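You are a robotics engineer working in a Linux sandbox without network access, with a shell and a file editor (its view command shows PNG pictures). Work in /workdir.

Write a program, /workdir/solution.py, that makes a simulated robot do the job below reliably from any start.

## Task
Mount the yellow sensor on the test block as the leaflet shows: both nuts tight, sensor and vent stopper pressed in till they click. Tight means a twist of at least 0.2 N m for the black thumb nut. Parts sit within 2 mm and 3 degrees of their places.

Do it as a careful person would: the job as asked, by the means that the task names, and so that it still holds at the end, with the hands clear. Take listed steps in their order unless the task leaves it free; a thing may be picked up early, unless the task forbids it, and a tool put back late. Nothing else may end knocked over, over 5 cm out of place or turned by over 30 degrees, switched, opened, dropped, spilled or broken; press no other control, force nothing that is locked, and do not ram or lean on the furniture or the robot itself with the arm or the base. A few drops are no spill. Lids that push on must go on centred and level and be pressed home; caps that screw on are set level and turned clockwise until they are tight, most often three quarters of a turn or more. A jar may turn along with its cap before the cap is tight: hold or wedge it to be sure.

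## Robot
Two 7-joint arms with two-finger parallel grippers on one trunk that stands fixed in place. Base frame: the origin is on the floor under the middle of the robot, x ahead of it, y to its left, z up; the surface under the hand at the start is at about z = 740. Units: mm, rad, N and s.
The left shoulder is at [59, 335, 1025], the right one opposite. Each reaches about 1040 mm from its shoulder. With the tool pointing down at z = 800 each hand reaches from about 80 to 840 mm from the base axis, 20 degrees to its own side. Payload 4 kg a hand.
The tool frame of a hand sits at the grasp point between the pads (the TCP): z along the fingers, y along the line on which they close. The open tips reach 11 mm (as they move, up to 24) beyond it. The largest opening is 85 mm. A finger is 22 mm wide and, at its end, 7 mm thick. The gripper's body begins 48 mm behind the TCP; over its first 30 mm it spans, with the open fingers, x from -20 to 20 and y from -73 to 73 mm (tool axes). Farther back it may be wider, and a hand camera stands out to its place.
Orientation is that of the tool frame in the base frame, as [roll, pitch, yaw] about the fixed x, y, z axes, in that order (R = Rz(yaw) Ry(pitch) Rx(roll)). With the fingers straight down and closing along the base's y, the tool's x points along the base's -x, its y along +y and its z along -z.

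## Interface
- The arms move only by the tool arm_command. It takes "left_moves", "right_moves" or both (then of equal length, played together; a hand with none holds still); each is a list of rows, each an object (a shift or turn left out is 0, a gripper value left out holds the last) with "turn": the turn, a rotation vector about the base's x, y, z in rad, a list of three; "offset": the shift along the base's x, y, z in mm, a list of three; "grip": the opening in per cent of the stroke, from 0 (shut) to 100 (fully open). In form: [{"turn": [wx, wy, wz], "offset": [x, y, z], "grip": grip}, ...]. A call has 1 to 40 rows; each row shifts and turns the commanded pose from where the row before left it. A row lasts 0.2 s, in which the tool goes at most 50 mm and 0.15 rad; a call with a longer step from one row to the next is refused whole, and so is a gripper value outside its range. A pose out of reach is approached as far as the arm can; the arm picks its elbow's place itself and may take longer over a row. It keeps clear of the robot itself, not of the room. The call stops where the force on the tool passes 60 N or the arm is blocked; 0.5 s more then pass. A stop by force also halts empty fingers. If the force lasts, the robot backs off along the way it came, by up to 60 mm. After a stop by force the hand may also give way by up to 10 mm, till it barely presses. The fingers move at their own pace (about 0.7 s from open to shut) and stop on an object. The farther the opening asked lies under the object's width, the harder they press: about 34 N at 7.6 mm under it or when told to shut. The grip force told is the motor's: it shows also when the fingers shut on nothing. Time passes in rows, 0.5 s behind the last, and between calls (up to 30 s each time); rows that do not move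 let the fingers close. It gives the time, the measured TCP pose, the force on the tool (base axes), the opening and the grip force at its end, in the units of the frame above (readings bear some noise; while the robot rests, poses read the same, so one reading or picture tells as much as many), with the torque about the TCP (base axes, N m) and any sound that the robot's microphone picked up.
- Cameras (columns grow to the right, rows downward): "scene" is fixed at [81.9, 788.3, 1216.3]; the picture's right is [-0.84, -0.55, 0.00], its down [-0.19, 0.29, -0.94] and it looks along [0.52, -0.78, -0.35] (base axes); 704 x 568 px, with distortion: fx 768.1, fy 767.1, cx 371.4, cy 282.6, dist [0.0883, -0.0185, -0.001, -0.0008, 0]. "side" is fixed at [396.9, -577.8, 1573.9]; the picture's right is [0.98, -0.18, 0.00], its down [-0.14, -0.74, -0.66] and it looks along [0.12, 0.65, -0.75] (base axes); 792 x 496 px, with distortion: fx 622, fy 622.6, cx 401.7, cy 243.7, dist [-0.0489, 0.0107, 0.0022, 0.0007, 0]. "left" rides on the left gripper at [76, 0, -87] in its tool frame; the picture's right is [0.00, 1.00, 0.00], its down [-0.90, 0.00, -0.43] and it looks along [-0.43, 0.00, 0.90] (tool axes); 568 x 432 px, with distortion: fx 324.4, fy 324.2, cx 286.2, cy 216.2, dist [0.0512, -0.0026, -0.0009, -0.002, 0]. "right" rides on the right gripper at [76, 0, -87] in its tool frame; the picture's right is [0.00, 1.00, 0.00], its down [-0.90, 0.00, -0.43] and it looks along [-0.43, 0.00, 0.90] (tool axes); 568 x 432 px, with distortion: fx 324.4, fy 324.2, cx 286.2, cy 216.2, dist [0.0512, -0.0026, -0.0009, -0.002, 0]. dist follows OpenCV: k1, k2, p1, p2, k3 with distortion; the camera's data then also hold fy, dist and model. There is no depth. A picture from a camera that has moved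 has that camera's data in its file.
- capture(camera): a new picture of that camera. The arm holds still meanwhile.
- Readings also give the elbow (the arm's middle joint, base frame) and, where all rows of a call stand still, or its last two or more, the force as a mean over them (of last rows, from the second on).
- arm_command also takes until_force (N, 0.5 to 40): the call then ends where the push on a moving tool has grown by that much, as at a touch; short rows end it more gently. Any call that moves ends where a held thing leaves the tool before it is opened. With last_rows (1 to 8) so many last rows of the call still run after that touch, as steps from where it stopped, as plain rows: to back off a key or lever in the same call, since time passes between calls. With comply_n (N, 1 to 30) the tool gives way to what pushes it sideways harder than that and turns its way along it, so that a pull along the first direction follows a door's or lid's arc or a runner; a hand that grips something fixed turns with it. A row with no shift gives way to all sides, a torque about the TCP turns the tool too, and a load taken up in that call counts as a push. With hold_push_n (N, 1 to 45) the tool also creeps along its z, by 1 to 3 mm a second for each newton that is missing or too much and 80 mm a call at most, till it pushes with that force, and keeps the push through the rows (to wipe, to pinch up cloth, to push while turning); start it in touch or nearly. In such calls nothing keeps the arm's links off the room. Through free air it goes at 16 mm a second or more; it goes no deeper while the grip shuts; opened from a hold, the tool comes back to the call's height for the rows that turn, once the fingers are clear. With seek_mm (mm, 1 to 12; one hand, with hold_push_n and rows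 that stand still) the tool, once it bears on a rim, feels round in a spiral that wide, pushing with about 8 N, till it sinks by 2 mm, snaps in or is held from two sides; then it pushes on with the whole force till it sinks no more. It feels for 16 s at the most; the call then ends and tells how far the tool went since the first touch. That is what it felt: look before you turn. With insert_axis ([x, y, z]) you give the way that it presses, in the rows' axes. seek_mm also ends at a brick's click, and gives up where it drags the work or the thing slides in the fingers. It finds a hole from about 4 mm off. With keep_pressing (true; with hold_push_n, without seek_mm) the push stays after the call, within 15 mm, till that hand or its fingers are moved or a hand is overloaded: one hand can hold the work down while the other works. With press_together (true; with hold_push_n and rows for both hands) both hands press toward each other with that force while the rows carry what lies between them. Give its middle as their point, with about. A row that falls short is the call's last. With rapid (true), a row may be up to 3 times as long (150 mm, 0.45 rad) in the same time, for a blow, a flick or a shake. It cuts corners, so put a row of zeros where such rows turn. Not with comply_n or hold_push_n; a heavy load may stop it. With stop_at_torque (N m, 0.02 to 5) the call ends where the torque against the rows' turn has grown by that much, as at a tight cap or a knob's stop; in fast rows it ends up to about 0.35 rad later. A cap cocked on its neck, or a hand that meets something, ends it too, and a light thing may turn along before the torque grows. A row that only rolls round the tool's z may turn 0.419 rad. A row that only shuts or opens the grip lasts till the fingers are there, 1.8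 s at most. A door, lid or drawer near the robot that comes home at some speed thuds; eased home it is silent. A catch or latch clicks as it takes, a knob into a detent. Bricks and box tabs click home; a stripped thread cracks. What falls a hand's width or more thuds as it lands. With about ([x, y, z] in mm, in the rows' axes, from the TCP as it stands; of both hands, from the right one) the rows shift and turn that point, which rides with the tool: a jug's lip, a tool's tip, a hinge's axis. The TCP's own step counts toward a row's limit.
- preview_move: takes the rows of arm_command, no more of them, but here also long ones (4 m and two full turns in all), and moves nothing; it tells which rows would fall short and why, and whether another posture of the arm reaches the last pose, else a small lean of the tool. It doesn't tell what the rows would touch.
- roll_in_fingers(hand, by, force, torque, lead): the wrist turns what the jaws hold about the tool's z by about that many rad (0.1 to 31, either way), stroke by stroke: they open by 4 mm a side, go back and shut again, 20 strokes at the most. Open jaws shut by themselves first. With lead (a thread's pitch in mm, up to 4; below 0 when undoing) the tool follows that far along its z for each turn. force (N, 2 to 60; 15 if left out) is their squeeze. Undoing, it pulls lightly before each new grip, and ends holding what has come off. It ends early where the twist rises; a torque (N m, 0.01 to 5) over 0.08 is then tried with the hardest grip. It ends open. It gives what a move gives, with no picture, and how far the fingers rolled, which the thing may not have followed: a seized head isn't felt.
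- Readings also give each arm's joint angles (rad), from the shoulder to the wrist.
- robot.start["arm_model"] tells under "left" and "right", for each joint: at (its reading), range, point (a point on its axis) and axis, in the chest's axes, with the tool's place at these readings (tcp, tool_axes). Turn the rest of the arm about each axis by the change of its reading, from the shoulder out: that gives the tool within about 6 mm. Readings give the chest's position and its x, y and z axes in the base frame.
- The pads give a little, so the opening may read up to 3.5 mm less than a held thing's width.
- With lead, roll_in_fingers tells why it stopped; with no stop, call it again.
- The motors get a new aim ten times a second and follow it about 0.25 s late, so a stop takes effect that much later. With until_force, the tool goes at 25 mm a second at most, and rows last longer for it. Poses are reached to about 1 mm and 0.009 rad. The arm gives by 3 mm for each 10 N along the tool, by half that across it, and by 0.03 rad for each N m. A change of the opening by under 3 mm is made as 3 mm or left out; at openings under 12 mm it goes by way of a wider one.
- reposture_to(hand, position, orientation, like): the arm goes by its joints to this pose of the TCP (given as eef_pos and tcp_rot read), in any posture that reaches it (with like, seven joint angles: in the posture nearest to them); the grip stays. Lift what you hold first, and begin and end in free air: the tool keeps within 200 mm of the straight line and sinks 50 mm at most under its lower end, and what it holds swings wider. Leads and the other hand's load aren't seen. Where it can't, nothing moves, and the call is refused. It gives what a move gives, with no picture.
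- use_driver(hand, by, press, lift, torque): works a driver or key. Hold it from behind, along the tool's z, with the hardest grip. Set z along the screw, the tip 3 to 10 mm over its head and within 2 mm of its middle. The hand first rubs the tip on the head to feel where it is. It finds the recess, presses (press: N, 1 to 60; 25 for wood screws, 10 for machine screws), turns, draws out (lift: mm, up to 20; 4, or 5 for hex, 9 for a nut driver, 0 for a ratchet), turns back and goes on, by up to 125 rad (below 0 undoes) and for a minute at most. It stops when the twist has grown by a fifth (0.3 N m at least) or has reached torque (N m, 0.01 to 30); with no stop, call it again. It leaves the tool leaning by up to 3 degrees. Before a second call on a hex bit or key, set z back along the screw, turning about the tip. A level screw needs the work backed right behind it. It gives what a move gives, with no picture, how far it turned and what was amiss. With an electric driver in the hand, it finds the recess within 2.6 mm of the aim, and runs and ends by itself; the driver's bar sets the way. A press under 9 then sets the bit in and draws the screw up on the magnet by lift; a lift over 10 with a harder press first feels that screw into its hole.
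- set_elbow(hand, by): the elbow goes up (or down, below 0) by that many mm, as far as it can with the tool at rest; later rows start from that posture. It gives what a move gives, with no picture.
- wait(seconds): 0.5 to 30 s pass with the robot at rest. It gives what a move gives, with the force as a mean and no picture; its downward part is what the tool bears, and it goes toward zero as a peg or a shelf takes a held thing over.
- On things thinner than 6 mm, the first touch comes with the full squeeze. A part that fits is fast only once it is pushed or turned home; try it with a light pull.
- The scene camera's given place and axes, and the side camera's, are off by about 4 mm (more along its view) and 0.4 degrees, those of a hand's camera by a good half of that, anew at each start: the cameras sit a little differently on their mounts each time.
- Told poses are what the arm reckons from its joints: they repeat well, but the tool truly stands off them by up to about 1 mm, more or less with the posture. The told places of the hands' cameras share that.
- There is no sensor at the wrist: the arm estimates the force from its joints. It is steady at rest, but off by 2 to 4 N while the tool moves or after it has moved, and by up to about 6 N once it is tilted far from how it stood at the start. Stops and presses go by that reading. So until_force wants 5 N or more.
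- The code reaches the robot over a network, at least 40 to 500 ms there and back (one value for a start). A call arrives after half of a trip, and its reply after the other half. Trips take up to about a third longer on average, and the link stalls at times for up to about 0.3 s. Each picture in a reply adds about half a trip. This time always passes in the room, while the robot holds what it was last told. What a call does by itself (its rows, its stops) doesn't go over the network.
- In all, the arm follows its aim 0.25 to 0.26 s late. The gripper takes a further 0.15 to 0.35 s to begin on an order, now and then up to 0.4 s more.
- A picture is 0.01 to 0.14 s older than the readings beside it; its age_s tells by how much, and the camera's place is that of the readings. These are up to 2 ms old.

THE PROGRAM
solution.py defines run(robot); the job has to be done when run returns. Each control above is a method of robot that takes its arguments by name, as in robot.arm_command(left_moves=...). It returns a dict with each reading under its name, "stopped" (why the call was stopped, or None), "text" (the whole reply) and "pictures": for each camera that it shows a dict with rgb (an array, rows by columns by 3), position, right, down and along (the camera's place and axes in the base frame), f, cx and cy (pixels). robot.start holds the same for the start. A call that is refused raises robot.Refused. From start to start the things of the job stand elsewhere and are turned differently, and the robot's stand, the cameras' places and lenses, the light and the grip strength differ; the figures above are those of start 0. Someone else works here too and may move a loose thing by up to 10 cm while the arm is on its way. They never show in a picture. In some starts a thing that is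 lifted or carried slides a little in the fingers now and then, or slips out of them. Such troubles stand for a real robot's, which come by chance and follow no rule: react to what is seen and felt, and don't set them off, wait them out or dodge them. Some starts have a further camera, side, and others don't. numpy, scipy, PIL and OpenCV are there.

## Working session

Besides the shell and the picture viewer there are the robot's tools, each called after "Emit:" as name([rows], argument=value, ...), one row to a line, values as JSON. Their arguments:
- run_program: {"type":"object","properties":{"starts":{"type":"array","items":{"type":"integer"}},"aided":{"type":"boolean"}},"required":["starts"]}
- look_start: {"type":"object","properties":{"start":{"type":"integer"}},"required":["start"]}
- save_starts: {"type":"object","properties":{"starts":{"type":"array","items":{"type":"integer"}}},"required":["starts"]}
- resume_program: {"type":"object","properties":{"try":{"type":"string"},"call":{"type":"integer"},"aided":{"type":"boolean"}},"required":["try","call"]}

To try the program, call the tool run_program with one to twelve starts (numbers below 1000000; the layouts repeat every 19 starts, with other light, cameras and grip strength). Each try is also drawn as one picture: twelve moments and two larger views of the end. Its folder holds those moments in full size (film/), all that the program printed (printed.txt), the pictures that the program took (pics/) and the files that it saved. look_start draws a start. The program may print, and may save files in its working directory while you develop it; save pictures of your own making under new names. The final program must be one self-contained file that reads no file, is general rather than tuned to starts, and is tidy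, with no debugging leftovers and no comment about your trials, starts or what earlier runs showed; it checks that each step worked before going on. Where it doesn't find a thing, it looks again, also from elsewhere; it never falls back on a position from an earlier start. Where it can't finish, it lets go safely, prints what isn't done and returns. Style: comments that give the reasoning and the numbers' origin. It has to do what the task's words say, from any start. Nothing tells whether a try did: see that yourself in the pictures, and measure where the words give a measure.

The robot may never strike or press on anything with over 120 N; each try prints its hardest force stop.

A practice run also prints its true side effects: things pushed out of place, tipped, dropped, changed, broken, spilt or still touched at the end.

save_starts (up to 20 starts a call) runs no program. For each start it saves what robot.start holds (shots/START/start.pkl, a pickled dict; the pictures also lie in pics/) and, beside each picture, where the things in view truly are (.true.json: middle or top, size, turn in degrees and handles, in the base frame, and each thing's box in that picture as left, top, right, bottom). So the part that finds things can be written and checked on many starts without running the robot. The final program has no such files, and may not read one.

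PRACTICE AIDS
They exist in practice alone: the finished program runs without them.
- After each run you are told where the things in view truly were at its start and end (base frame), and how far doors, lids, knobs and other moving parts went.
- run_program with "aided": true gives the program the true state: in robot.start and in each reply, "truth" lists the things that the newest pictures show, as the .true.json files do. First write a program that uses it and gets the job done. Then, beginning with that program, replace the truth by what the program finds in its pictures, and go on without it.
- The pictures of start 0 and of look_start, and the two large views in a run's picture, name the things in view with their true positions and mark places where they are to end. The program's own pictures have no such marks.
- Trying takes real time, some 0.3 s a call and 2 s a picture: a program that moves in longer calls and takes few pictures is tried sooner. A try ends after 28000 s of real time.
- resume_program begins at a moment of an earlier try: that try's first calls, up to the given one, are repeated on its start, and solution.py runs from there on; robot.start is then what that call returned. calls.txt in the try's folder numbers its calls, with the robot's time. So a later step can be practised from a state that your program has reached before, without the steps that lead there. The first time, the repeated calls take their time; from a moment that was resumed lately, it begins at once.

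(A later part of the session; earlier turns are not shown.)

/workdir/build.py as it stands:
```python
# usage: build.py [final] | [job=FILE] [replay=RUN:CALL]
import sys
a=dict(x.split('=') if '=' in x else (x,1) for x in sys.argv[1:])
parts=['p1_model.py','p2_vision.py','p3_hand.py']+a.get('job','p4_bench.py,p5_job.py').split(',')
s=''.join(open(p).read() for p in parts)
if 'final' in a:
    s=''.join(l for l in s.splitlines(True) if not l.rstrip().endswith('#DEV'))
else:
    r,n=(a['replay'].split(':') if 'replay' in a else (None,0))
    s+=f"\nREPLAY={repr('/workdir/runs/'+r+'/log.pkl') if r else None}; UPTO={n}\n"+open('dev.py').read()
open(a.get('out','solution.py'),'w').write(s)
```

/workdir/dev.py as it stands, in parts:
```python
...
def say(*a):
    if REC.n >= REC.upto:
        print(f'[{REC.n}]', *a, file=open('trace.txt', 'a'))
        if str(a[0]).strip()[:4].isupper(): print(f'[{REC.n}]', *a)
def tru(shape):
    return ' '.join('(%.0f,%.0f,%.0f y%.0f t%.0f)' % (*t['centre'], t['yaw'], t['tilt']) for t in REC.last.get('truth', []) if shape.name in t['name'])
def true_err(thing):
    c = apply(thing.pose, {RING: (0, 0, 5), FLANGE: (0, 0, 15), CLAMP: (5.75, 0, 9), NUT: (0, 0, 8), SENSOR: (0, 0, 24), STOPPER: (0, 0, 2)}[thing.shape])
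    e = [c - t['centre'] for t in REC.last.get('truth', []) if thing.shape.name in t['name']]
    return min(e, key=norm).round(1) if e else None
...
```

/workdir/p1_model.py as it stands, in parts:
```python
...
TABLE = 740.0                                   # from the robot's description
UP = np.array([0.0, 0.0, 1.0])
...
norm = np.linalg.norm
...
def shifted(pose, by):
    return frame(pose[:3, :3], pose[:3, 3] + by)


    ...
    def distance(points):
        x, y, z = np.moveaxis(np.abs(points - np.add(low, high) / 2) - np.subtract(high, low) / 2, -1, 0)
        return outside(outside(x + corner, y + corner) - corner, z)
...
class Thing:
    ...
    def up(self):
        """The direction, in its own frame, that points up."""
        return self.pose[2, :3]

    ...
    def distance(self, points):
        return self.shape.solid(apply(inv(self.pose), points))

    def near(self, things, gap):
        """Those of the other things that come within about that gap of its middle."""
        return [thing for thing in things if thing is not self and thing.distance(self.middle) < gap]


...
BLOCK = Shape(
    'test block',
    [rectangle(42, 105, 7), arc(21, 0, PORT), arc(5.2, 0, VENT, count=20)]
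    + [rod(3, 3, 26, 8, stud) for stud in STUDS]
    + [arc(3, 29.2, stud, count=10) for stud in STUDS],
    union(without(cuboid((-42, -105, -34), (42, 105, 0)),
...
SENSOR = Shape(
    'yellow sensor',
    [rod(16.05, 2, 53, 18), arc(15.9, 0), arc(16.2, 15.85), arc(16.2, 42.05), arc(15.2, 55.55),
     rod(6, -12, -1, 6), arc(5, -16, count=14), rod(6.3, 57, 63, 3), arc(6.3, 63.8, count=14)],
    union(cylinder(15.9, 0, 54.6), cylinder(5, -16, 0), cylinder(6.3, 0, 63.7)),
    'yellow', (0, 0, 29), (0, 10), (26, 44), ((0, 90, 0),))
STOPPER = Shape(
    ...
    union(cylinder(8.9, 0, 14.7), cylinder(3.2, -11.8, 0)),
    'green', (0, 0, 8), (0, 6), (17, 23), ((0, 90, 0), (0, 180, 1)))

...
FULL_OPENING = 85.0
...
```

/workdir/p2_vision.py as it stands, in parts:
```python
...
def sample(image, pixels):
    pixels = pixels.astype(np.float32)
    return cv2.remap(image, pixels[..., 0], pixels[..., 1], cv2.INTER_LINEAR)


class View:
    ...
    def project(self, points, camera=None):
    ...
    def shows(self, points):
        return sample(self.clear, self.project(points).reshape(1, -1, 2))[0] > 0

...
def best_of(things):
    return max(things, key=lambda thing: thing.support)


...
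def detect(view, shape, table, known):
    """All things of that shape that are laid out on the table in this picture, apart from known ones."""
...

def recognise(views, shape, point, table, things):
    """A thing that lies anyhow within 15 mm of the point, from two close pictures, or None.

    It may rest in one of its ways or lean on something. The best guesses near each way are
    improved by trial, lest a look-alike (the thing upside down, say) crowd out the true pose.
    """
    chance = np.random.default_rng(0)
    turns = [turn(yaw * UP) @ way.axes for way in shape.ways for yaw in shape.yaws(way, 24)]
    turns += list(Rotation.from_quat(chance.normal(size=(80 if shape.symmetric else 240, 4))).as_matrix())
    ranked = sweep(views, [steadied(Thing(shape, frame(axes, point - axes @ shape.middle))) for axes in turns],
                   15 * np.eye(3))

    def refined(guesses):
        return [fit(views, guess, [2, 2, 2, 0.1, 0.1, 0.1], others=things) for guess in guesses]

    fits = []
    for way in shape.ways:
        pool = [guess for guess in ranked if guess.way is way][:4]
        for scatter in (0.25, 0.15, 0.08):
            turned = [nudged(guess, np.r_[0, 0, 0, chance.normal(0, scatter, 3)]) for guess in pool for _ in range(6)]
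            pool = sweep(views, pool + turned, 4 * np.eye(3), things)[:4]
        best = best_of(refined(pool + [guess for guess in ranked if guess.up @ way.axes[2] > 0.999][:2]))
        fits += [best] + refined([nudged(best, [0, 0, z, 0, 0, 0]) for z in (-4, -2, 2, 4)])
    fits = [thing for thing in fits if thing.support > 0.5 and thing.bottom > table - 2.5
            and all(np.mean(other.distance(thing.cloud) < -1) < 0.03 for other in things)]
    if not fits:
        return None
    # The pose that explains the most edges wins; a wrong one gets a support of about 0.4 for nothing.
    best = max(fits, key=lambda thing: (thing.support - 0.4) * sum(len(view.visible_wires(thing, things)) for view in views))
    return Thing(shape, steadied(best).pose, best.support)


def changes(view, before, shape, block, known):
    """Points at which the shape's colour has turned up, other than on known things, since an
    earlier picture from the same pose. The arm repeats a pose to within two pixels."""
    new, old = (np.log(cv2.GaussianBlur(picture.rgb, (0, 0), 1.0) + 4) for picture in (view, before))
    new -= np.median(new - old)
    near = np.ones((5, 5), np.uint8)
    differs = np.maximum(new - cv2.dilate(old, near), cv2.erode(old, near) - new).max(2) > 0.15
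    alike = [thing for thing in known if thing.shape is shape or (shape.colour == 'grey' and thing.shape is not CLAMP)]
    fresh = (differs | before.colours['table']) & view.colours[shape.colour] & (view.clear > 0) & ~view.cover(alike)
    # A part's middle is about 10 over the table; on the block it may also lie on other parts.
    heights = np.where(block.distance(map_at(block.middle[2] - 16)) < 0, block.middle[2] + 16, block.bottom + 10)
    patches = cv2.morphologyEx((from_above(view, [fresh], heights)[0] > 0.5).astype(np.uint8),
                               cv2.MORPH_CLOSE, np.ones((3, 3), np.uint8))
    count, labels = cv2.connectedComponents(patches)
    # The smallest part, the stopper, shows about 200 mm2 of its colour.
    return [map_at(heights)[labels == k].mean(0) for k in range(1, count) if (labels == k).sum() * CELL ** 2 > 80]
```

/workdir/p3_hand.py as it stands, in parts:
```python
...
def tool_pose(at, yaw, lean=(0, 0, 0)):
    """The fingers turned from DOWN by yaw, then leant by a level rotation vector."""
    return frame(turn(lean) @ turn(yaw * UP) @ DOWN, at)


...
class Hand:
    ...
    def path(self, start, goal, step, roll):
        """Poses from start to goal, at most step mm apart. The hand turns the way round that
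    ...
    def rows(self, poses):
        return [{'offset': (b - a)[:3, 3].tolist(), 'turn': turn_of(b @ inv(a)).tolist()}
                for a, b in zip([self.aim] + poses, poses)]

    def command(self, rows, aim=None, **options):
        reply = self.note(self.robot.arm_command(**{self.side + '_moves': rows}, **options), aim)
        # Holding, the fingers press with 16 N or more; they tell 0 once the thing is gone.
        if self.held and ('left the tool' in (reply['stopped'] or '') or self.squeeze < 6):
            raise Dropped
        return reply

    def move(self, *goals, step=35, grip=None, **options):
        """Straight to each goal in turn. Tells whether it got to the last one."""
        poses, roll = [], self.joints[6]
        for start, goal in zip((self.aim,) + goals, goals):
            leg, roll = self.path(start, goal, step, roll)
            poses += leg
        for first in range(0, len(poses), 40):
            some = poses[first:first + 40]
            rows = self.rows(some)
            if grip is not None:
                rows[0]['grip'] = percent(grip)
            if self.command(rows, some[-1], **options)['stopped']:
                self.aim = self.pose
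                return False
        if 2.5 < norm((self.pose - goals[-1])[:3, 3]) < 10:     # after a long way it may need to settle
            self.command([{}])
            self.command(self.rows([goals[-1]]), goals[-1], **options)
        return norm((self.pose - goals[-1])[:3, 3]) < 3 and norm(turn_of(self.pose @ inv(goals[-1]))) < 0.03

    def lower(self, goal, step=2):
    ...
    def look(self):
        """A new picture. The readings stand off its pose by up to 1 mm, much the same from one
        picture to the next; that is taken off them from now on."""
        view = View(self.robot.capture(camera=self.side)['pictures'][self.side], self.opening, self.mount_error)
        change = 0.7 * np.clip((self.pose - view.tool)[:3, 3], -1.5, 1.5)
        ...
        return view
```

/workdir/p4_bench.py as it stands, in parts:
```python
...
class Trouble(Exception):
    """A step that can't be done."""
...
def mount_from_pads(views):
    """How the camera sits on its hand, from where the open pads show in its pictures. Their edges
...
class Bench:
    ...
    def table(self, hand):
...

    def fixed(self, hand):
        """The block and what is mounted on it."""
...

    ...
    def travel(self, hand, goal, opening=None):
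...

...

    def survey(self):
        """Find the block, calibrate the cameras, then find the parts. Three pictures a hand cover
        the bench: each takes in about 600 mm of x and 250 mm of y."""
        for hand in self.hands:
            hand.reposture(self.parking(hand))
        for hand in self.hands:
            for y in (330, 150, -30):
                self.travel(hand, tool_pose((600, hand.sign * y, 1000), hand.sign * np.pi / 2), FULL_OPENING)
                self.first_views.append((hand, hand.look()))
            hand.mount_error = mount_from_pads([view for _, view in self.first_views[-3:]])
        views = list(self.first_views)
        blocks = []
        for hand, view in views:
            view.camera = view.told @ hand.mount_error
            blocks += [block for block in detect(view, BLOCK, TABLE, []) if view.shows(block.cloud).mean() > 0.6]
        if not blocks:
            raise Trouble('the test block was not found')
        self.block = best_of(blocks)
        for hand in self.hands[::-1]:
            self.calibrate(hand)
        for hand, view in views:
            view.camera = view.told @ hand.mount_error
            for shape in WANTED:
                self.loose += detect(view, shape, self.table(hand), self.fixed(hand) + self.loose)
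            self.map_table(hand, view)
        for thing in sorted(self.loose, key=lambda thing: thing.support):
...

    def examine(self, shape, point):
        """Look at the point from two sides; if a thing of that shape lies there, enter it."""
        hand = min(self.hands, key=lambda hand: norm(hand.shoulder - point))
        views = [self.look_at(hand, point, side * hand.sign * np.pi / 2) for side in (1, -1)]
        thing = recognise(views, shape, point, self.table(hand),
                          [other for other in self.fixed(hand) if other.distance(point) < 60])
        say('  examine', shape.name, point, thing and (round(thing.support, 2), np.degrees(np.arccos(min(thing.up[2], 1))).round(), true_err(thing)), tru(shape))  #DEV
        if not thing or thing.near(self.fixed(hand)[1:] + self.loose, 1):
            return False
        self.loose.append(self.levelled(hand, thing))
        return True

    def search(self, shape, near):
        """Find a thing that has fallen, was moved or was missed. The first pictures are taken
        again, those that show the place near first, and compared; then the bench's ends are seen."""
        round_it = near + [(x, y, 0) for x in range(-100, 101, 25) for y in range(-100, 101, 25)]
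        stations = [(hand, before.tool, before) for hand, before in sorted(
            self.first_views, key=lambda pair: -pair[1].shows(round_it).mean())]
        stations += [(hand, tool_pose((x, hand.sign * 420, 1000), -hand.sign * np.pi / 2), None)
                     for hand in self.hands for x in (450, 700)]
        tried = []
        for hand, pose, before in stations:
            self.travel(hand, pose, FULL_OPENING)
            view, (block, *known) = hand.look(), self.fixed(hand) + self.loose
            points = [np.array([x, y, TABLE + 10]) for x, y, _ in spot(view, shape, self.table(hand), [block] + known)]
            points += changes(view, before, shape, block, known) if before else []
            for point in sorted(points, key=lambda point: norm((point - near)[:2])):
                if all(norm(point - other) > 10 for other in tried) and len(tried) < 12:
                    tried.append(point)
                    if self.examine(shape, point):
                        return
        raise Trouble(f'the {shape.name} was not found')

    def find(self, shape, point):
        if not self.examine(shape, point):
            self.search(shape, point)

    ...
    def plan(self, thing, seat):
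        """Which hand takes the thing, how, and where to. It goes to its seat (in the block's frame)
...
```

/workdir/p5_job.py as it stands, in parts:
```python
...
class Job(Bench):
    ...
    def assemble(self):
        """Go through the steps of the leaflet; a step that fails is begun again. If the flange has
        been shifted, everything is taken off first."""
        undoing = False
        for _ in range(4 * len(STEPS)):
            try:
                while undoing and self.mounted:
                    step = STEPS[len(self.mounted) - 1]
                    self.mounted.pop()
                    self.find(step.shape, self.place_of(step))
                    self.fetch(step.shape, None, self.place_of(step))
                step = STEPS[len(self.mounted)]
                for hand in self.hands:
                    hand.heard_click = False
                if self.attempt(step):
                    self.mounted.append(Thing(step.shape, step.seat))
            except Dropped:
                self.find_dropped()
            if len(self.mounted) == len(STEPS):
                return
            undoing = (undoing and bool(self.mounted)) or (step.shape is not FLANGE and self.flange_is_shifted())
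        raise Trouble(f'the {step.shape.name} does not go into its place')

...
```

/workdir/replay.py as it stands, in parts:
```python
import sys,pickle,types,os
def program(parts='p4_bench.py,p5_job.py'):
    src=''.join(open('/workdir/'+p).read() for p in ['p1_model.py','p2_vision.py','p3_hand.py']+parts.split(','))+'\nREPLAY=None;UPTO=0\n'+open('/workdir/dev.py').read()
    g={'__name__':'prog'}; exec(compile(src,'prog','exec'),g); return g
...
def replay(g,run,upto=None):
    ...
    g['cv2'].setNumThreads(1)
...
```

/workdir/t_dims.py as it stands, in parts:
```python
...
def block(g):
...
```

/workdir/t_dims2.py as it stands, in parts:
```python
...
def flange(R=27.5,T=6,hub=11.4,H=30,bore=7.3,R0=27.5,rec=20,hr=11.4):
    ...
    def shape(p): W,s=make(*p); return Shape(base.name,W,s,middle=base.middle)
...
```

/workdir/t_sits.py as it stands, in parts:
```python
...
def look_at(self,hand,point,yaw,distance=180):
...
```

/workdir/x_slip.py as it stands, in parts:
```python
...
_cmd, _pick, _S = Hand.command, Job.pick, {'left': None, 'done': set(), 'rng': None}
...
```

```bash
cd /workdir && python3 tr.py 032_start21 284 292 sensor | cut -c1-200;  python3 tr.py 032_start21 313 323 sensor | cut -c1-200; python3 tr.py 032_start22 240 250 yellow | cut -c1-200
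```

```text
284 capture {'camera': 'right'} None   sens(581.0,-20.0,833.0 t0) stan(720.0,90.0,751.0 t0) leaf(911.0,-36.0,873.0 t0)
285 arm_com {} [377.6, -480.0, 1021.0]   sens(581.0,-20.0,833.0 t0)
286 arm_com {} [579.3, 22.7, 866.2]   sens(581.0,-20.0,833.0 t0) stan(720.0,90.0,751.0 t0) leaf(911.0,-36.0,873.0 t0)
287 capture {'camera': 'left'} None   sens(581.0,-20.0,833.0 t0) stan(720.0,90.0,751.0 t0) leaf(911.0,-36.0,873.0 t0)
288 arm_com {} [551.6, -28.8, 870.4] stopped in row 23 (left hand): the arm was blocked (hand on   sens(585.0,-18.0,835.0 t6) stan(720.0,90.0,751.0 t0) leaf(911.0,-36.0,873.0 t0)
289 arm_com {} [555.9, -22.7, 945.4]   sens(580.0,-20.0,833.0 t0) stan(720.0,90.0,751.0 t0) leaf(911.0,-36.0,873.0 t0)
290 arm_com {} [556.7, -23.9, 946.0]   sens(580.0,-20.0,833.0 t0) stan(720.0,90.0,751.0 t0) leaf(911.0,-36.0,873.0 t0)
291 arm_com {} [550.7, -28.3, 949.8]   sens(580.0,-20.0,833.0 t0) stan(720.0,90.0,751.0 t0) leaf(911.0,-36.0,873.0 t0)
292 repostu {'hand': 'left', 'position': [551.9638400829822, -28.073303692107803, 950.8624548615942], 'orientation': [-3.1277497746660754, 0.07975093477203843, 1.5205004848110906], 'like': [0, 0.3, 0,
313 capture {'camera': 'right'} None   sens(578.0,-20.0,833.0 t0) stan(720.0,90.0,751.0 t0) leaf(911.0,-36.0,873.0 t0)
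314 arm_com {} [601.4, -32.0, 862.6]   sens(578.0,-20.0,833.0 t0) stan(720.0,90.0,751.0 t0) leaf(911.0,-36.0,873.0 t0)
315 capture {'camera': 'right'} None   sens(578.0,-20.0,833.0 t0) stan(720.0,90.0,751.0 t0) leaf(911.0,-36.0,873.0 t0)
316 arm_com {} [626.2, -3.7, 864.8]   sens(578.0,-25.0,834.0 t8) stan(720.0,90.0,751.0 t0) leaf(911.0,-36.0,873.0 t0)
317 arm_com {} [628.1, -38.5, 940.9]   sens(580.0,-21.0,833.0 t0) stan(720.0,90.0,751.0 t0) leaf(911.0,-36.0,873.0 t0)
318 repostu {'hand': 'right', 'position': [628.7422084897714, -38.16699578627377, 941.2601988419894], 'orientation': [3.14, -0.004999999999999893, 1.5719999999999996], 'like': [0, 0.3, 0, 1.5, 0, 1.3,
319 arm_com {} [627.9, -37.8, 873.1]  snap sens(581.0,-20.0,832.0 t0) stan(720.0,90.0,751.0 t0) leaf(911.0,-36.0,873.0 t0)
320 capture {'camera': 'right'} None   sens(581.0,-20.0,832.0 t0) stan(720.0,90.0,751.0 t0) leaf(911.0,-36.0,873.0 t0)
321 arm_com {} [597.0, -68.6, 873.2] stopped in row 12 (right hand): the arm was blocked (hand on  sens(579.0,-20.0,832.0 t1) stan(720.0,90.0,751.0 t0) leaf(911.0,-36.0,873.0 t0)
322 arm_com {} [582.5, -63.5, 949.1]   sens(580.0,-20.0,832.0 t0) stan(720.0,90.0,751.0 t0) leaf(911.0,-36.0,873.0 t0)
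323 repostu {'hand': 'right', 'position': [582.6305606970404, -63.29330368548135, 948.9557640041171], 'orientation': [-3.1189999999999998, 0.14000000000000012, 0.17599999999999993], 'like': [0, 0.3, 0
240 arm_com {} [592.3, 279.8, 768.0]   sens(605.0,282.0,756.0 t90)
241 arm_com {} [592.2, 279.6, 776.2]   sens(605.0,282.0,764.0 t90)
242 arm_com {} [582.1, 125.6, 876.5]   sens(590.0,145.0,832.0 t1)
243 arm_com {} [581.8, 125.4, 925.5]   sens(590.0,145.0,832.0 t2)
244 arm_com {} [380.1, -479.0, 1019.0]   sens(590.0,145.0,832.0 t2)
245 arm_com {} [600.7, -30.2, 998.1]   sens(590.0,145.0,832.0 t2)
246 capture {'camera': 'left'} None   sens(590.0,145.0,832.0 t2)
247 arm_com {} [587.8, 176.3, 865.2]   sens(590.0,145.0,832.0 t2)
248 capture {'camera': 'left'} None   sens(590.0,145.0,832.0 t2)
249 arm_com {} [588.8, 180.7, 864.8]   sens(733.0,224.0,778.0 t90)
250 capture {'camera': 'left'} None   sens(733.0,224.0,778.0 t90)
```

```bash
cd /workdir && python3 - <<'E'
s=open('p1_model.py').read()
s=s.replace("""    'yellow', (0, 0, 29), (0, 10), (26, 44), ((0, 90, 0),))""","""    'yellow', (0, 0, 29), (0, 10), (26, 44), ((0, 90, 0), (0, 0, 1)))""")
s=s.replace("""((0, 90, 0), (0, 180, 1)))""","""((0, 90, 0), (0, 0, 1), (0, 180, 1)))""")
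open('p1_model.py','w').write(s)
s=open('p2_vision.py').read()
s=s.replace('''def changes(view, before, shape, block, known):''','''def raised(views, shape, point, eye):
    """The point moved toward the eye that saw it, up to where these pictures, too, show the shape's colour."""
    points = point + np.arange(0, 100, 3)[:, None] * (eye - point) / (eye - point)[2]
    shares = np.min([sample(cv2.blur(view.colours[shape.colour].astype(np.float32), (21, 21)),
                            view.project(points)[None])[0] for view in views], 0)
    return points[shares >= 0.8 * shares.max()].mean(0) if shares.max() > 0.3 else point


def changes(view, before, shape, block, known):''')
open('p2_vision.py','w').write(s)
s=open('p4_bench.py').read()
old=s[s.index("    def examine(self, shape, point):"):s.index("        say('  examine'")]
new='''    def examine(self, shape, point, eye):
        """Look from two sides at a point that was seen from eye; if a thing of that shape is there,
        or nearer to the eye (on top of something), enter it. The sensor is looked for from higher
        up, as it may stand on end, even in the flange."""
        hand = min(self.hands, key=lambda hand: norm(hand.shoulder - point))
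        views = [self.look_at(hand, point, side * hand.sign * np.pi / 2, 260 if shape is SENSOR else 180)
                 for side in (1, -1)]
        higher = raised(views, shape, point, eye)
        for place in [point] + [higher] * int(norm(higher - point) > 10):
            thing = recognise(views, shape, place, self.table(hand),
                              [other for other in self.fixed(hand) if other.distance(place) < 60])
            if thing:
                break
'''
s=s.replace(old,new)
s=s.replace("if self.examine(shape, point):\n                        return","if self.examine(shape, point, view.camera[:3, 3]):\n                        return")
s=s.replace("if not self.examine(shape, point):","if not self.examine(shape, point, point + UP):")
s=s.replace("say('  examine', shape.name, point,","say('  examine', shape.name, point, higher - point,")
open('p4_bench.py','w').write(s)
E
cat replay.py; cat t_sits.py | head -40
```

```text
import sys,pickle,types,os
def program(parts='p4_bench.py,p5_job.py'):
    src=''.join(open('/workdir/'+p).read() for p in ['p1_model.py','p2_vision.py','p3_hand.py']+parts.split(','))+'\nREPLAY=None;UPTO=0\n'+open('/workdir/dev.py').read()
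    g={'__name__':'prog'}; exec(compile(src,'prog','exec'),g); return g
class Dummy:
    class Refused(Exception): pass
def replay(g,run,upto=None):
    L=pickle.load(open(f'/workdir/runs/{run}/log.pkl','rb'))
    g['cv2'].setNumThreads(1)
    g['REC']=g['_Rec'](Dummy(),L,upto or len(L)); g['say']=g.get('mysay',lambda *a:None)
    try: g['_run'](g['REC'])
    except (AttributeError,IndexError,AssertionError) as e:
        if g['REC'].n<(upto or len(L)): print('replay ended',run,g['REC'].n,repr(e))
from replay import *
g=program('p4_bench.py,p5_job.py,x_retight.py'); globals().update({k:v for k,v in g.items() if not k.startswith('__')})
out=[]
_look=Job.look_at; state={'in':False}
def look_at(self,hand,point,yaw,distance=180):
    v=_look(self,hand,point,yaw,distance)
    if state['in']: out.append((RUN,g['REC'].n,hand.side,g['REC'].log[-1][2]['pictures'][hand.side],hand.opening,hand.mount_error,hand.block.pose,len(self.mounted),state['in']))
    return v
_s=Job.sits
def sits(self,hand,shape,seat,height=2.0):
    state['in']=shape.name
    try: return _s(self,hand,shape,seat,height)
    finally: state['in']=False
Job.look_at=look_at; Job.sits=sits
for RUN in sys.argv[2:]:
    FIRST.clear(); replay(g,RUN)
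pickle.dump(out,open(sys.argv[1],'wb'))
```

```bash
cd /workdir && python3 build.py job=p4_bench.py,p5_job.py,x_slip.py replay=032_start21:244
```

```text
(no output)
```

Emit:
resume_program(try="032_start21", call=244, aided=true)

```text
start 21: the program ran to its end; ended at 1216 s after 91 calls; force stops 0; side effects: none; picture: runs/033_start21/film.png
truly, at the start (base frame, mm): centring ring middle [724.0, -15.0, 745.0], turned -35.0 degrees; adapter flange middle [453.0, -29.0, 755.0], turned -57.0 degrees; claw clamp middle [709.0, -98.0, 749.0], turned -29.0 degrees; claw clamp middle [534.0, -284.0, 749.0], turned 49.0 degrees; black thumb nut middle [604.0, -329.0, 748.0], turned 143.0 degrees; black thumb nut middle [716.0, -164.0, 748.0], turned 144.0 degrees; yellow sensor middle [620.0, 231.0, 756.0], turned -82.0 degrees; vent stopper middle [521.0, 266.0, 749.0], turned -129.0 degrees; sensor stand middle [720.0, 90.0, 751.0], turned -90.0 degrees; red scrap tray middle [610.0, 460.0, 754.0], turned -90.0 degrees
truly, at the end (base frame, mm): centring ring middle [580.0, -20.0, 776.0], turned -80.0 degrees; adapter flange middle [580.0, -19.0, 793.0], turned -42.0 degrees; claw clamp middle [580.0, 17.0, 783.0], turned 90.0 degrees; claw clamp middle [580.0, -55.0, 783.0], turned -90.0 degrees; black thumb nut middle [580.0, -62.0, 800.0], turned 114.0 degrees; black thumb nut middle [580.0, 22.0, 800.0], turned 118.0 degrees; yellow sensor middle [580.0, -19.0, 832.0], turned 72.0 degrees; vent stopper middle [580.0, -112.0, 776.0], turned -154.0 degrees; red scrap tray middle [610.0, 460.0, 754.0], turned -90.0 degrees; silver end plate middle [430.0, -710.0, 755.0], turned -90.0 degrees; black middle plate middle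 [430.0, -830.0, 745.0], turned -90.0 degrees
[244] DROPPED yellow sensor [ 0. 15. 82.] (580,-20,833 y65 t0)
[305] DROPPED vent stopper [-45. 189.  24.] (524,138,749 y17 t91)
cpu 149 calls 335
```

```bash
cd /workdir && cat runs/033*/trace.txt | cut -c1-220; python3 build.py job=p4_bench.py,p5_job.py,x_slip.py replay=032_start22:242
```

```text
[244] DROPPED yellow sensor [ 0. 15. 82.] (580,-20,833 y65 t0)
[252]   examine yellow sensor [578.79 -21.02 790.66] [ 0.99 -3.89 13.5 ] (0.58, np.float64(177.0), array([0.2, 2.9, 2.7])) (580,-20,833 y65 t0)
[254]   refit yellow sensor 0.49 [ 1.43 -1.26 -0.01]
[262]   examine yellow sensor [578.08 -20.72 790.66] [ 1.15 -4.4  15.  ] (0.57, np.float64(177.0), array([0.2, 3. , 3.4])) (580,-20,833 y65 t0)
[264]   refit yellow sensor 0.44 [ 0.04 -0.75  0.02]
[272]   examine yellow sensor [577.82 -21.51 790.66] [ 1.17 -4.27 15.  ] (0.84, np.float64(0.0), array([ 0.2, -0.3,  1.2])) (580,-20,833 y65 t0)
[274] yellow sensor right 0.13 [580.56 -20.22 839.21] 0.72 err [ 0.6 -0.2  1.2] w 32 lean [8. 8.] stage None
[277]   grip 31.7 17.3
[280]   in hand 0.68 0.68 0.71 [-0.2  -0.07 -0.17] [-0.   0.7  0. ] true [0.7 0.6 0.9] (580,-20,860 y72 t0)
[284]   lowered [0.36 0.63 0.7 ] [-2.  -1.   6.4]
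[290]   sits 0.72 [0.05 0.48 1.5 ] [ 0.13  0.25 -0.  ] (580,-19,833 y72 t0)
[293]   press 10 None [1.1  0.87 1.09] [-1.9 -2.6  9.6] (581,-19,833 y72 t1)
[294]   press 24 snap [1.6  0.97 0.19] [-4.9 -4.9 23.7] (581,-19,832 y72 t2)
[297]   sits 0.74 [0.45 0.49 1.08] [ 0.06  0.12 -0.  ] (580,-19,832 y72 t0)
[300]   refit vent stopper 0.55 [ 0.41 -0.18 -0.01]
[300] vent stopper left 1.85 [517.03 261.28 749.65] 0.55 err [-0.2 -0.   0.6] w 17.8 lean [30. 60.] stage None
[303]   grip 17.6 20.2
[305] DROPPED vent stopper [-45. 189.  24.] (524,138,749 y17 t91)
[312]   examine vent stopper [517.  143.5 750. ] [ 1.5  -1.25  6.  ] (0.69, np.float64(90.0), array([-0.3,  0.6,  0.8])) (519,136,749 y133 t91)
[314] vent stopper left 1.66 [516.93 142.43 749.65] 0.66 err [-0.8  0.6  0.6] w 17.8 lean [30. 60.] stage None
[317]   grip 17.6 16.7
[320]   in hand 0.78 0.81 0.84 [ 0.41 -0.07 -0.14] [-0.  1.  0.] true [-0.5  1.6  0.4] (581,-113,801 y-150 t3)
[322]   lowered [ 0.16 -0.38  8.04] [-1.4 -0.9  2.6]
[323]   seek [-1.84  0.12  0.64] [ 0.7 -0.9  3.6] it sank and bears again, or is held from
[327]   sits 0.83 [-0.5   0.12 -0.24] [ 0.24 -0.53  0.  ] (580,-111,777 y-154 t0)
[330]   press 10 None [0.84 0.16 0.48] [-1.2  2.2  9.6] (580,-112,777 y-154 t0)
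[331]   press 24 snap [ 0.94 -0.04 -0.82] [-4.8  4.7 23.5] (580,-112,776 y-154 t0)
[334]   sits 0.88 [-0.37 -0.04 -0.1 ] [-0.05 -0.31  0.  ] (580,-112,776 y-154 t0)
```

Emit:
resume_program(try="032_start22", call=242, aided=true)

```text
start 22: the program ran to its end; ended at 1509 s after 139 calls; force stops 0; side effects: none; picture: runs/034_start22/film.png
truly, at the start (base frame, mm): centring ring middle [606.0, 397.0, 745.0], turned 62.0 degrees; adapter flange middle [386.0, 175.0, 755.0], turned -159.0 degrees; claw clamp middle [672.0, 48.0, 749.0], turned -107.0 degrees; claw clamp middle [716.0, -115.0, 749.0], turned -169.0 degrees; black thumb nut middle [462.0, 58.0, 748.0], turned 178.0 degrees; black thumb nut middle [656.0, -128.0, 748.0], turned 30.0 degrees; yellow sensor middle [605.0, 282.0, 756.0], turned -169.0 degrees; vent stopper middle [453.0, 357.0, 749.0], turned -61.0 degrees; red scrap tray middle [610.0, 610.0, 754.0], turned -90.0 degrees
truly, at the end (base frame, mm): centring ring middle [581.0, 130.0, 776.0], turned 61.0 degrees; adapter flange middle [581.0, 129.0, 793.0], turned -174.0 degrees; claw clamp middle [580.0, 166.0, 783.0], turned 90.0 degrees; claw clamp middle [580.0, 94.0, 783.0], turned -90.0 degrees; black thumb nut middle [580.0, 172.0, 800.0], turned 152.0 degrees; black thumb nut middle [580.0, 88.0, 800.0], turned 169.0 degrees; yellow sensor middle [581.0, 129.0, 832.0], turned -73.0 degrees; vent stopper middle [580.0, 38.0, 776.0], turned -146.0 degrees; silver end plate middle [430.0, -560.0, 755.0], turned -90.0 degrees; black middle plate middle [430.0, -680.0, 745.0], turned -90.0 degrees; thin stator middle [530.0, -680.0, 749.0], turned -90.0 degrees; red scrap tray middle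 [610.0, 610.0, 754.0], turned -90.0 degrees; thick stator middle [630.0, -680.0, 753.0], turned -90.0 degrees
[242] DROPPED yellow sensor [ 1. 22. 93.] (590,145,832 y-83 t1)
[344] DROPPED vent stopper [-85. 138.  58.] (429,325,749 y54 t91)
cpu 283 calls 381
```

```bash
cd /workdir && cat runs/034*/trace.txt | cut -c1-220
```

```text
[242] DROPPED yellow sensor [ 1. 22. 93.] (590,145,832 y-83 t1)
[250]   examine yellow sensor [587.98 178.22 790.73] [0. 0. 0.] None (590,145,832 y-82 t2)
[254]   examine yellow sensor [586.01 228.   750.73] [0. 0. 0.] None (590,145,832 y-82 t2)
[264]   examine yellow sensor [588.73 139.87 790.73] [ 0.47 -3.02 13.5 ] (0.54, np.float64(175.0), array([0.4, 2.8, 3.5])) (590,145,832 y-82 t2)
[266]   refit yellow sensor 0.5 [-0.23 -3.37  0.02]
[272]   examine yellow sensor [589.27 140.3  790.73] [ 0.39 -2.7  12.  ] (0.54, np.float64(177.0), array([0.5, 3.5, 3.3])) (590,145,832 y-82 t2)
[274]   refit yellow sensor 0.49 [-0.55 -4.64  0.02]
[280]   examine yellow sensor [588.86 139.66 790.73] [ 0.43 -2.96 13.5 ] (0.53, np.float64(176.0), array([0.3, 2.9, 3.8])) (590,145,832 y-82 t2)
[282]   refit yellow sensor 0.49 [ 0.   -3.46  0.01]
[288]   examine yellow sensor [588.36 140.43 790.73] [ 0.48 -2.7  12.  ] (0.55, np.float64(0.0), array([ 0.3, -1.8, -3.3])) (590,145,832 y-82 t2)
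[290]   refit yellow sensor 0.47 [-0.94  0.67  0.  ]
[296]   examine yellow sensor [588.69 177.41 790.73] [0. 0. 0.] None (590,145,832 y-82 t2)
[300]   examine yellow sensor [586.65 227.49 750.73] [0. 0. 0.] None (590,145,832 y-82 t2)
[306]   examine yellow sensor [595.62 224.83 767.48] [0. 0. 0.] None (590,145,832 y-82 t2)
[310]   examine yellow sensor [614. 258. 750.] [0. 0. 0.] None (590,145,832 y-82 t2)
[316]   examine yellow sensor [570.96 128.59 790.73] [18.67 15.27 30.  ] (0.81, np.float64(0.0), array([ 0.3, -0.2,  1. ])) (590,145,832 y-82 t2)
[318] yellow sensor left 0.14 [590.08 145.19 838.  ] 0.58 err [0.1 0.2 1. ] w 32 lean [8. 8.] stage None
[321]   grip 31.9 20.0
[324]   in hand 0.62 0.66 0.67 [-0.57 -0.2   0.07] [ 0.3 -1.   0. ] true [-0.1 -0.7  0.7] (580,130,860 y-73 t1)
[326]   lowered [ 0.42 -0.21  0.17] [-2.6  0.7  6.6]
[330]   sits 0.76 [ 1.   -0.48  1.51] [-0.12  0.19  0.  ] (581,129,833 y-73 t0)
[333]   press 10 None [ 0.06 -0.5   0.73] [-2.1 -0.6 10.2] (581,129,833 y-73 t0)
[334]   press 24 snap [ 0.66 -0.9  -0.27] [-3.8  1.  24.7] (581,129,832 y-73 t1)
[337]   sits 0.76 [ 0.75 -0.65  1.14] [-0.06  0.07 -0.  ] (581,129,832 y-73 t0)
[339] vent stopper left 1.73 [456.06 351.34 749.73] 0.67 err [ 0.1 -0.4  0.7] w 17.8 lean [30. 60.] stage None
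[342]   grip 17.6 20.1
[344] DROPPED vent stopper [-85. 138.  58.] (429,325,749 y54 t91)
[355]   examine vent stopper [433.81 321.14 750.49] [ 1.25 -1.39  1.5 ] (0.55, np.float64(90.0), array([ 0.5, -0.5,  0.9])) (429,325,749 y54 t91)
[357] vent stopper left 1.72 [434.57 321.18 749.73] 0.67 err [ 0.6 -0.5  0.7] w 17.8 lean [30. 60.] stage None
[360]   grip 17.6 19.7
[363]   in hand 0.81 0.92 0.94 [ 0.7   0.01 -2.39] [-0.   0.6  0. ] true [-0.3 -1.1  2.6] (580,37,800 y-147 t1)
[367]   lowered [-0.2  -0.46  1.87] [-5.9  2.8 15.4]
[373]   sits 0.89 [ 0.27 -0.17  0.32] [ 0.23 -0.36  0.  ] (580,38,777 y-146 t0)
[376]   press 10 None [ 0.81 -0.49  0.5 ] [-3.2  0.1 11.2] (580,38,777 y-146 t0)
[377]   press 24 snap [ 0.11 -0.59 -0.6 ] [-8.4  1.3 23.3] (580,38,776 y-146 t1)
[380]   sits 0.81 [-0.1  -0.08  0.11] [ 0.31 -0.54 -0.  ] (580,38,776 y-146 t0)
```

```bash
cd /workdir && python3 - <<'E'
s=open('p2_vision.py').read()
a=s.index('def raised('); b=s.index('def changes(')
s=s[:a]+s[b:]
open('p2_vision.py','w').write(s)
s=open('p4_bench.py').read()
old=s[s.index("        higher = raised("):s.index("        if not thing or thing.near(self.fixed(hand)[1:]")]
new='''        thing = None
        for rise in (0, 25, 50, 75) if shape is SENSOR else (0, 25):
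            place = point + rise * (eye - point) / (eye - point)[2]
            found = recognise(views, shape, place, self.table(hand), self.fixed(hand), self.loose)
            say('  examine', shape.name, place, found and (round(found.support, 2), np.degrees(np.arccos(min(found.up[2], 1))).round(), true_err(found)), tru(shape))  #DEV
            thing = best_of(filter(None, (thing, found))) if found else thing
            if thing and thing.support > 0.65:      # look-alikes, such as the thing end for end, get up to 0.6
                break
'''
s=s.replace(old,new)
open('p4_bench.py','w').write(s)
s=open('p2_vision.py').read()
s=s.replace('''def recognise(views, shape, point, table, things):''','''def recognise(views, shape, point, table, fixed, loose):''')
s=s.replace('''    chance = np.random.default_rng(0)
    turns =''','''    things = [thing for thing in fixed if thing.distance(point) < 60]
    chance = np.random.default_rng(0)
    turns =''')
s=s.replace('''    fits = [thing for thing in fits if thing.support > 0.5 and thing.bottom > table - 2.5
            and all(np.mean(other.distance(thing.cloud) < -1) < 0.03 for other in things)]
''','''    # It neither sinks into the table or a fixed thing, nor does it float.
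    fits = [thing for thing in fits if thing.support > 0.5 and thing.bottom > table - 2.5
            and all(np.mean(other.distance(thing.cloud) < -1) < 0.03 for other in things)
            and min([thing.bottom - table] + [other.distance(thing.cloud).min() for other in things + loose]) < 7]
''')
open('p2_vision.py','w').write(s)
E
cat > t_exam.py <<'E'
# re-run the examine steps of logged runs offline: t_exam.py RUN:CALL (call of the second picture) ...
from replay import *
import numpy as np,time,re
g=program('p4_bench.py,p5_job.py,x_slip.py'); globals().update({k:v for k,v in g.items() if not k.startswith('__')})
class Stop(Exception): pass
g['mysay']=lambda *a: print(g['REC'].n,*a) if 'examine' in a[0] else None
for a in sys.argv[1:]:
    run,n=a.split(':'); _S.update({'left': None, 'done': set(), 'rng': None}); t=time.time()
    replay(g,run,int(n)); print(run,round(time.time()-t))
E
(timeout 560 python3 t_exam.py 033_start21:253 > v/e1.txt 2>&1 &  timeout 560 python3 t_exam.py 034_start22:251 > v/e2.txt 2>&1; wait); cut -c1-200 v/e1.txt v/e2.txt
```

```text
46   examine centring ring [764.97 -34.27 750.66] (0.73, np.float64(0.0), array([1.2, 0.4, 1. ])) (772,-31,745 y-25 t0)
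206   examine thumb nut [596.56 -57.18 790.54] None (584,-116,782 y154 t0) (580,22,800 y118 t0)
206   examine thumb nut [596.99 -43.41 815.54] None (584,-116,782 y154 t0) (580,22,800 y118 t0)
210   examine thumb nut [ 586.69 -109.95  790.54] (0.86, np.float64(0.0), array([0.8, 0. , 0.5])) (584,-116,782 y154 t0) (580,22,800 y118 t0)
252   examine yellow sensor [578.79 -21.02 790.66] None (580,-20,833 y65 t0)
252   examine yellow sensor [580.63 -28.23 815.66] (0.84, np.float64(0.0), array([ 0.4, -0.4,  0.8])) (580,-20,833 y65 t0)
033_start21 127
82   examine claw clamp [606.49 183.01 790.73] (0.75, np.float64(90.0), array([ 0.4, -0.8,  0.7])) (605,182,791 y-56 t90) (716,-115,749 y-169 t0)
101   examine claw clamp [440.   -80.   756.73] (0.79, np.float64(90.0), array([-0.5, -0.3,  0.4])) (441,-73,757 y-117 t90) (716,-115,749 y-169 t0)
121   examine claw clamp [440.   -80.   752.73] (0.86, np.float64(0.0), array([-0.6, -0.8,  0.5])) (441,-79,749 y-150 t0) (716,-115,749 y-169 t0)
210   examine thumb nut [604.09  64.69 790.73] (0.84, np.float64(0.0), array([-0.3, -1.1,  1.5])) (580,172,800 y152 t0) (609,68,782 y-136 t0)
250   examine yellow sensor [587.98 178.22 790.73] None (590,145,832 y-82 t2)
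250   examine yellow sensor [589.06 154.   815.73] (0.77, np.float64(0.0), array([ 0.4, -0.3,  0.8])) (590,145,832 y-82 t2)
034_start22 177
```

```bash
cd /workdir && python3 - <<'E'
s=open('p3_hand.py').read()
s=s.replace("""            self.command([{}])
            self.command(self.rows([goals[-1]]), goals[-1], **options)
""","""            self.command([{}])
            rest = self.path(self.aim, goals[-1], step, self.joints[6])[0][:40]
            self.command(self.rows(rest), rest[-1], **options)
""")
open('p3_hand.py','w').write(s)
s=open('p4_bench.py').read()
old=s[s.index("        for hand in self.hands:\n            for y in (330, 150, -30):"):s.index("        self.block = best_of(blocks)")]
new='''        blocks = self.scan(600, 1) or self.scan(500, -1) or self.scan(700, -1)
        if not blocks:
            raise Trouble('the test block was not found')
        views = list(self.first_views)
'''
s=s.replace(old,new)
s=s.replace('''    def survey(self):
        """Find the block, calibrate the cameras, then find the parts. Three pictures a hand cover
        the bench: each takes in about 600 mm of x and 250 mm of y."""
''','''    def scan(self, x, facing):
        """Picture the bench from a row of places, with the cameras facing one way or the other, and
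        tell where the block seems to be. A picture takes in about 600 mm of x and 250 mm of y."""
        blocks = []
        for hand in self.hands:
            views = []
            for y in (330, 150, -30):
                self.travel(hand, tool_pose((x, hand.sign * y, 1000), facing * hand.sign * np.pi / 2), FULL_OPENING)
                views.append(hand.look())
            hand.mount_error = mount_from_pads(views)
            for view in views:
                view.camera = view.told @ hand.mount_error
                self.first_views.append((hand, view))
                blocks += [block for block in detect(view, BLOCK, TABLE, []) if view.shows(block.cloud).mean() > 0.6]
        return blocks

    def survey(self):
        """Find the block, calibrate the cameras on it, then find the parts."""
''')
open('p4_bench.py','w').write(s)
E
sed -n '/def scan/,/def calibrate/p' p4_bench.py | tail -28
cat > x_undo.py <<'E'

# test: the flange is once left beside its seat; later it is once taken to be shifted
_centre, _shift, _U = Job.centre, Job.flange_is_shifted, {'centre': 0, 'shift': 0}
def centre(self, plan, step):
    _centre(self, plan, step)
    if not _U['centre']:
        _U['centre'] = 1; r = np.random.default_rng(REC.n); a = r.uniform(-0.6, 0.6) + np.pi * r.integers(2)
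        plan.hand.rise(6); plan.hand.move(shifted(plan.hand.aim, r.uniform(3, 9) * np.array([np.cos(a), np.sin(a), 0])))
def shift(self):
    if not _U['shift'] and len(self.mounted) == 3 + int(self.robot.start['pictures']['left']['f'] * 100) % 2:
        _U['shift'] = 1; say('UNDO', len(self.mounted)); return True
    return _shift(self)
Job.centre, Job.flange_is_shifted = centre, shift
E
python3 build.py job=p4_bench.py,p5_job.py,x_undo.py
```

```text
                view.camera = view.told @ hand.mount_error
                self.first_views.append((hand, view))
                blocks += [block for block in detect(view, BLOCK, TABLE, []) if view.shows(block.cloud).mean() > 0.6]
        return blocks

    def survey(self):
        """Find the block, calibrate the cameras on it, then find the parts."""
        for hand in self.hands:
            hand.reposture(self.parking(hand))
        blocks = self.scan(600, 1) or self.scan(500, -1) or self.scan(700, -1)
        if not blocks:
            raise Trouble('the test block was not found')
        views = list(self.first_views)
        self.block = best_of(blocks)
        for hand in self.hands[::-1]:
            self.calibrate(hand)
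        for hand, view in views:
            view.camera = view.told @ hand.mount_error
            for shape in WANTED:
                self.loose += detect(view, shape, self.table(hand), self.fixed(hand) + self.loose)
            self.map_table(hand, view)
        for thing in sorted(self.loose, key=lambda thing: thing.support):
            if self.count(thing.shape) > WANTED[thing.shape]:
                self.loose.remove(thing)
        self.map_clutter()
        say('survey', [(t.shape.name[-5:], round(t.support, 2)) for t in self.loose if t.support < 0.65], [s.name for s in WANTED if self.count(s) < WANTED[s]])  #DEV

    def calibrate(self, hand):
```

Emit:
run_program(starts=[27,28,29], aided=true)

```text
start 27: the program ran to its end; ended at 686 s after 287 calls; force stops 0; side effects: none; picture: runs/035_start27/film.png
truly, at the start (base frame, mm): centring ring middle [633.0, 76.0, 745.0], turned -32.0 degrees; adapter flange middle [392.0, -75.0, 755.0], turned 51.0 degrees; claw clamp middle [586.0, -263.0, 749.0], turned 163.0 degrees; claw clamp middle [633.0, -351.0, 749.0], turned -137.0 degrees; black thumb nut middle [698.0, -104.0, 748.0], turned 37.0 degrees; black thumb nut middle [733.0, -263.0, 748.0], turned 70.0 degrees; yellow sensor middle [538.0, 179.0, 756.0], turned -121.0 degrees; vent stopper middle [680.0, 182.0, 749.0], turned -11.0 degrees; sensor stand middle [720.0, 40.0, 751.0], turned -90.0 degrees; sensor leaflet middle [898.0, -97.0, 873.0], turned -94.0 degrees
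truly, at the end (base frame, mm): centring ring middle [580.0, -70.0, 776.0], turned -20.0 degrees; adapter flange middle [410.0, 200.0, 755.0], turned 119.0 degrees; claw clamp middle [441.0, 79.0, 749.0], turned 150.0 degrees; claw clamp middle [439.0, -239.0, 749.0], turned -60.0 degrees; black thumb nut middle [698.0, -104.0, 748.0], turned 37.0 degrees; black thumb nut middle [733.0, -263.0, 748.0], turned 70.0 degrees; yellow sensor middle [538.0, 179.0, 756.0], turned -121.0 degrees; vent stopper middle [680.0, 182.0, 749.0], turned -11.0 degrees; red scrap tray middle [610.0, 410.0, 754.0], turned -90.0 degrees; silver end plate middle [430.0, -760.0, 755.0], turned -90.0 degrees
[65] NOT SEATED adapter flange (570,-72,794 y68 t9)
[134] UNDO 4
Stopped: the centring ring lies where no hand can take it. Not mounted: centring ring, adapter flange, claw clamp, claw clamp, thumb nut, thumb nut, yellow sensor, vent stopper
cpu 193 calls 287

start 28: the program ran to its end; ended at 625 s after 283 calls; force stops 0; side effects: none; picture: runs/035_start28/film.png
truly, at the start (base frame, mm): centring ring middle [434.0, 8.0, 745.0], turned -13.0 degrees; adapter flange middle [745.0, -23.0, 755.0], turned -127.0 degrees; claw clamp middle [594.0, -147.0, 749.0], turned -4.0 degrees; claw clamp middle [481.0, -153.0, 749.0], turned -120.0 degrees; black thumb nut middle [715.0, -188.0, 748.0], turned 1.0 degrees; black thumb nut middle [684.0, -119.0, 748.0], turned 122.0 degrees; yellow sensor middle [814.0, 275.0, 756.0], turned -110.0 degrees; vent stopper middle [461.0, 201.0, 749.0], turned 49.0 degrees; sensor stand middle [720.0, 140.0, 751.0], turned -90.0 degrees
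truly, at the end (base frame, mm): centring ring middle [580.0, 30.0, 776.0], turned -29.0 degrees; adapter flange middle [488.0, 71.0, 755.0], turned -70.0 degrees; claw clamp middle [531.0, 318.0, 749.0], turned 90.0 degrees; claw clamp middle [530.0, -280.0, 749.0], turned -90.0 degrees; black thumb nut middle [715.0, -188.0, 748.0], turned 1.0 degrees; black thumb nut middle [684.0, -119.0, 748.0], turned 122.0 degrees; yellow sensor middle [814.0, 275.0, 756.0], turned -110.0 degrees; vent stopper middle [461.0, 201.0, 749.0], turned 49.0 degrees; silver end plate middle [430.0, -660.0, 755.0], turned -90.0 degrees; red scrap tray middle [610.0, 510.0, 754.0], turned -90.0 degrees; black middle plate middle [430.0, -780.0, 745.0], turned -90.0 degrees; thin stator middle [530.0, -780.0, 749.0], turned -90.0 degrees
[91] NOT SEATED adapter flange (572,32,794 y-49 t8)
[163] UNDO 4
[207] DROPPED adapter flange [-123.   70.   14.] (488,71,755 y-70 t0)
Stopped: the centring ring lies where no hand can take it. Not mounted: centring ring, adapter flange, claw clamp, claw clamp, thumb nut, thumb nut, yellow sensor, vent stopper
cpu 186 calls 283

start 29: the program ran to its end; ended at 167 s after 48 calls; force stops 0; side effects: none; picture: runs/035_start29/film.png
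truly, at the start (base frame, mm): centring ring middle [434.0, -46.0, 745.0], turned -161.0 degrees; adapter flange middle [461.0, 231.0, 755.0], turned -171.0 degrees; claw clamp middle [454.0, 52.0, 749.0], turned 65.0 degrees; claw clamp middle [705.0, 91.0, 749.0], turned 150.0 degrees; black thumb nut middle [451.0, 120.0, 748.0], turned -122.0 degrees; black thumb nut middle [731.0, -153.0, 748.0], turned -98.0 degrees; yellow sensor middle [574.0, 241.0, 756.0], turned 74.0 degrees; vent stopper middle [647.0, 160.0, 749.0], turned -166.0 degrees; red scrap tray middle [610.0, 510.0, 754.0], turned -90.0 degrees; sensor stand middle [693.0, 216.0, 751.0], turned -97.0 degrees
truly, at the end (base frame, mm): centring ring middle [497.0, -40.0, 745.0], turned -132.0 degrees; adapter flange middle [461.0, 231.0, 755.0], turned -171.0 degrees; claw clamp middle [454.0, 52.0, 749.0], turned 65.0 degrees; claw clamp middle [705.0, 91.0, 749.0], turned 150.0 degrees; black thumb nut middle [451.0, 120.0, 748.0], turned -122.0 degrees; black thumb nut middle [731.0, -153.0, 748.0], turned -98.0 degrees; yellow sensor middle [574.0, 241.0, 756.0], turned 74.0 degrees; vent stopper middle [647.0, 160.0, 749.0], turned -166.0 degrees; silver end plate middle [430.0, -660.0, 755.0], turned -90.0 degrees; red scrap tray middle [610.0, 510.0, 754.0], turned -90.0 degrees; black middle plate middle [430.0, -780.0, 745.0], turned -90.0 degrees; thin stator middle [530.0, -780.0, 749.0], turned -90.0 degrees
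[39] DROPPED centring ring [-41.  -6.  48.] (495,-30,747 y-168 t8)
Stopped: the centring ring lies where no hand can take it. Not mounted: centring ring, adapter flange, claw clamp, claw clamp, thumb nut, thumb nut, yellow sensor, vent stopper
cpu 43 calls 48
```

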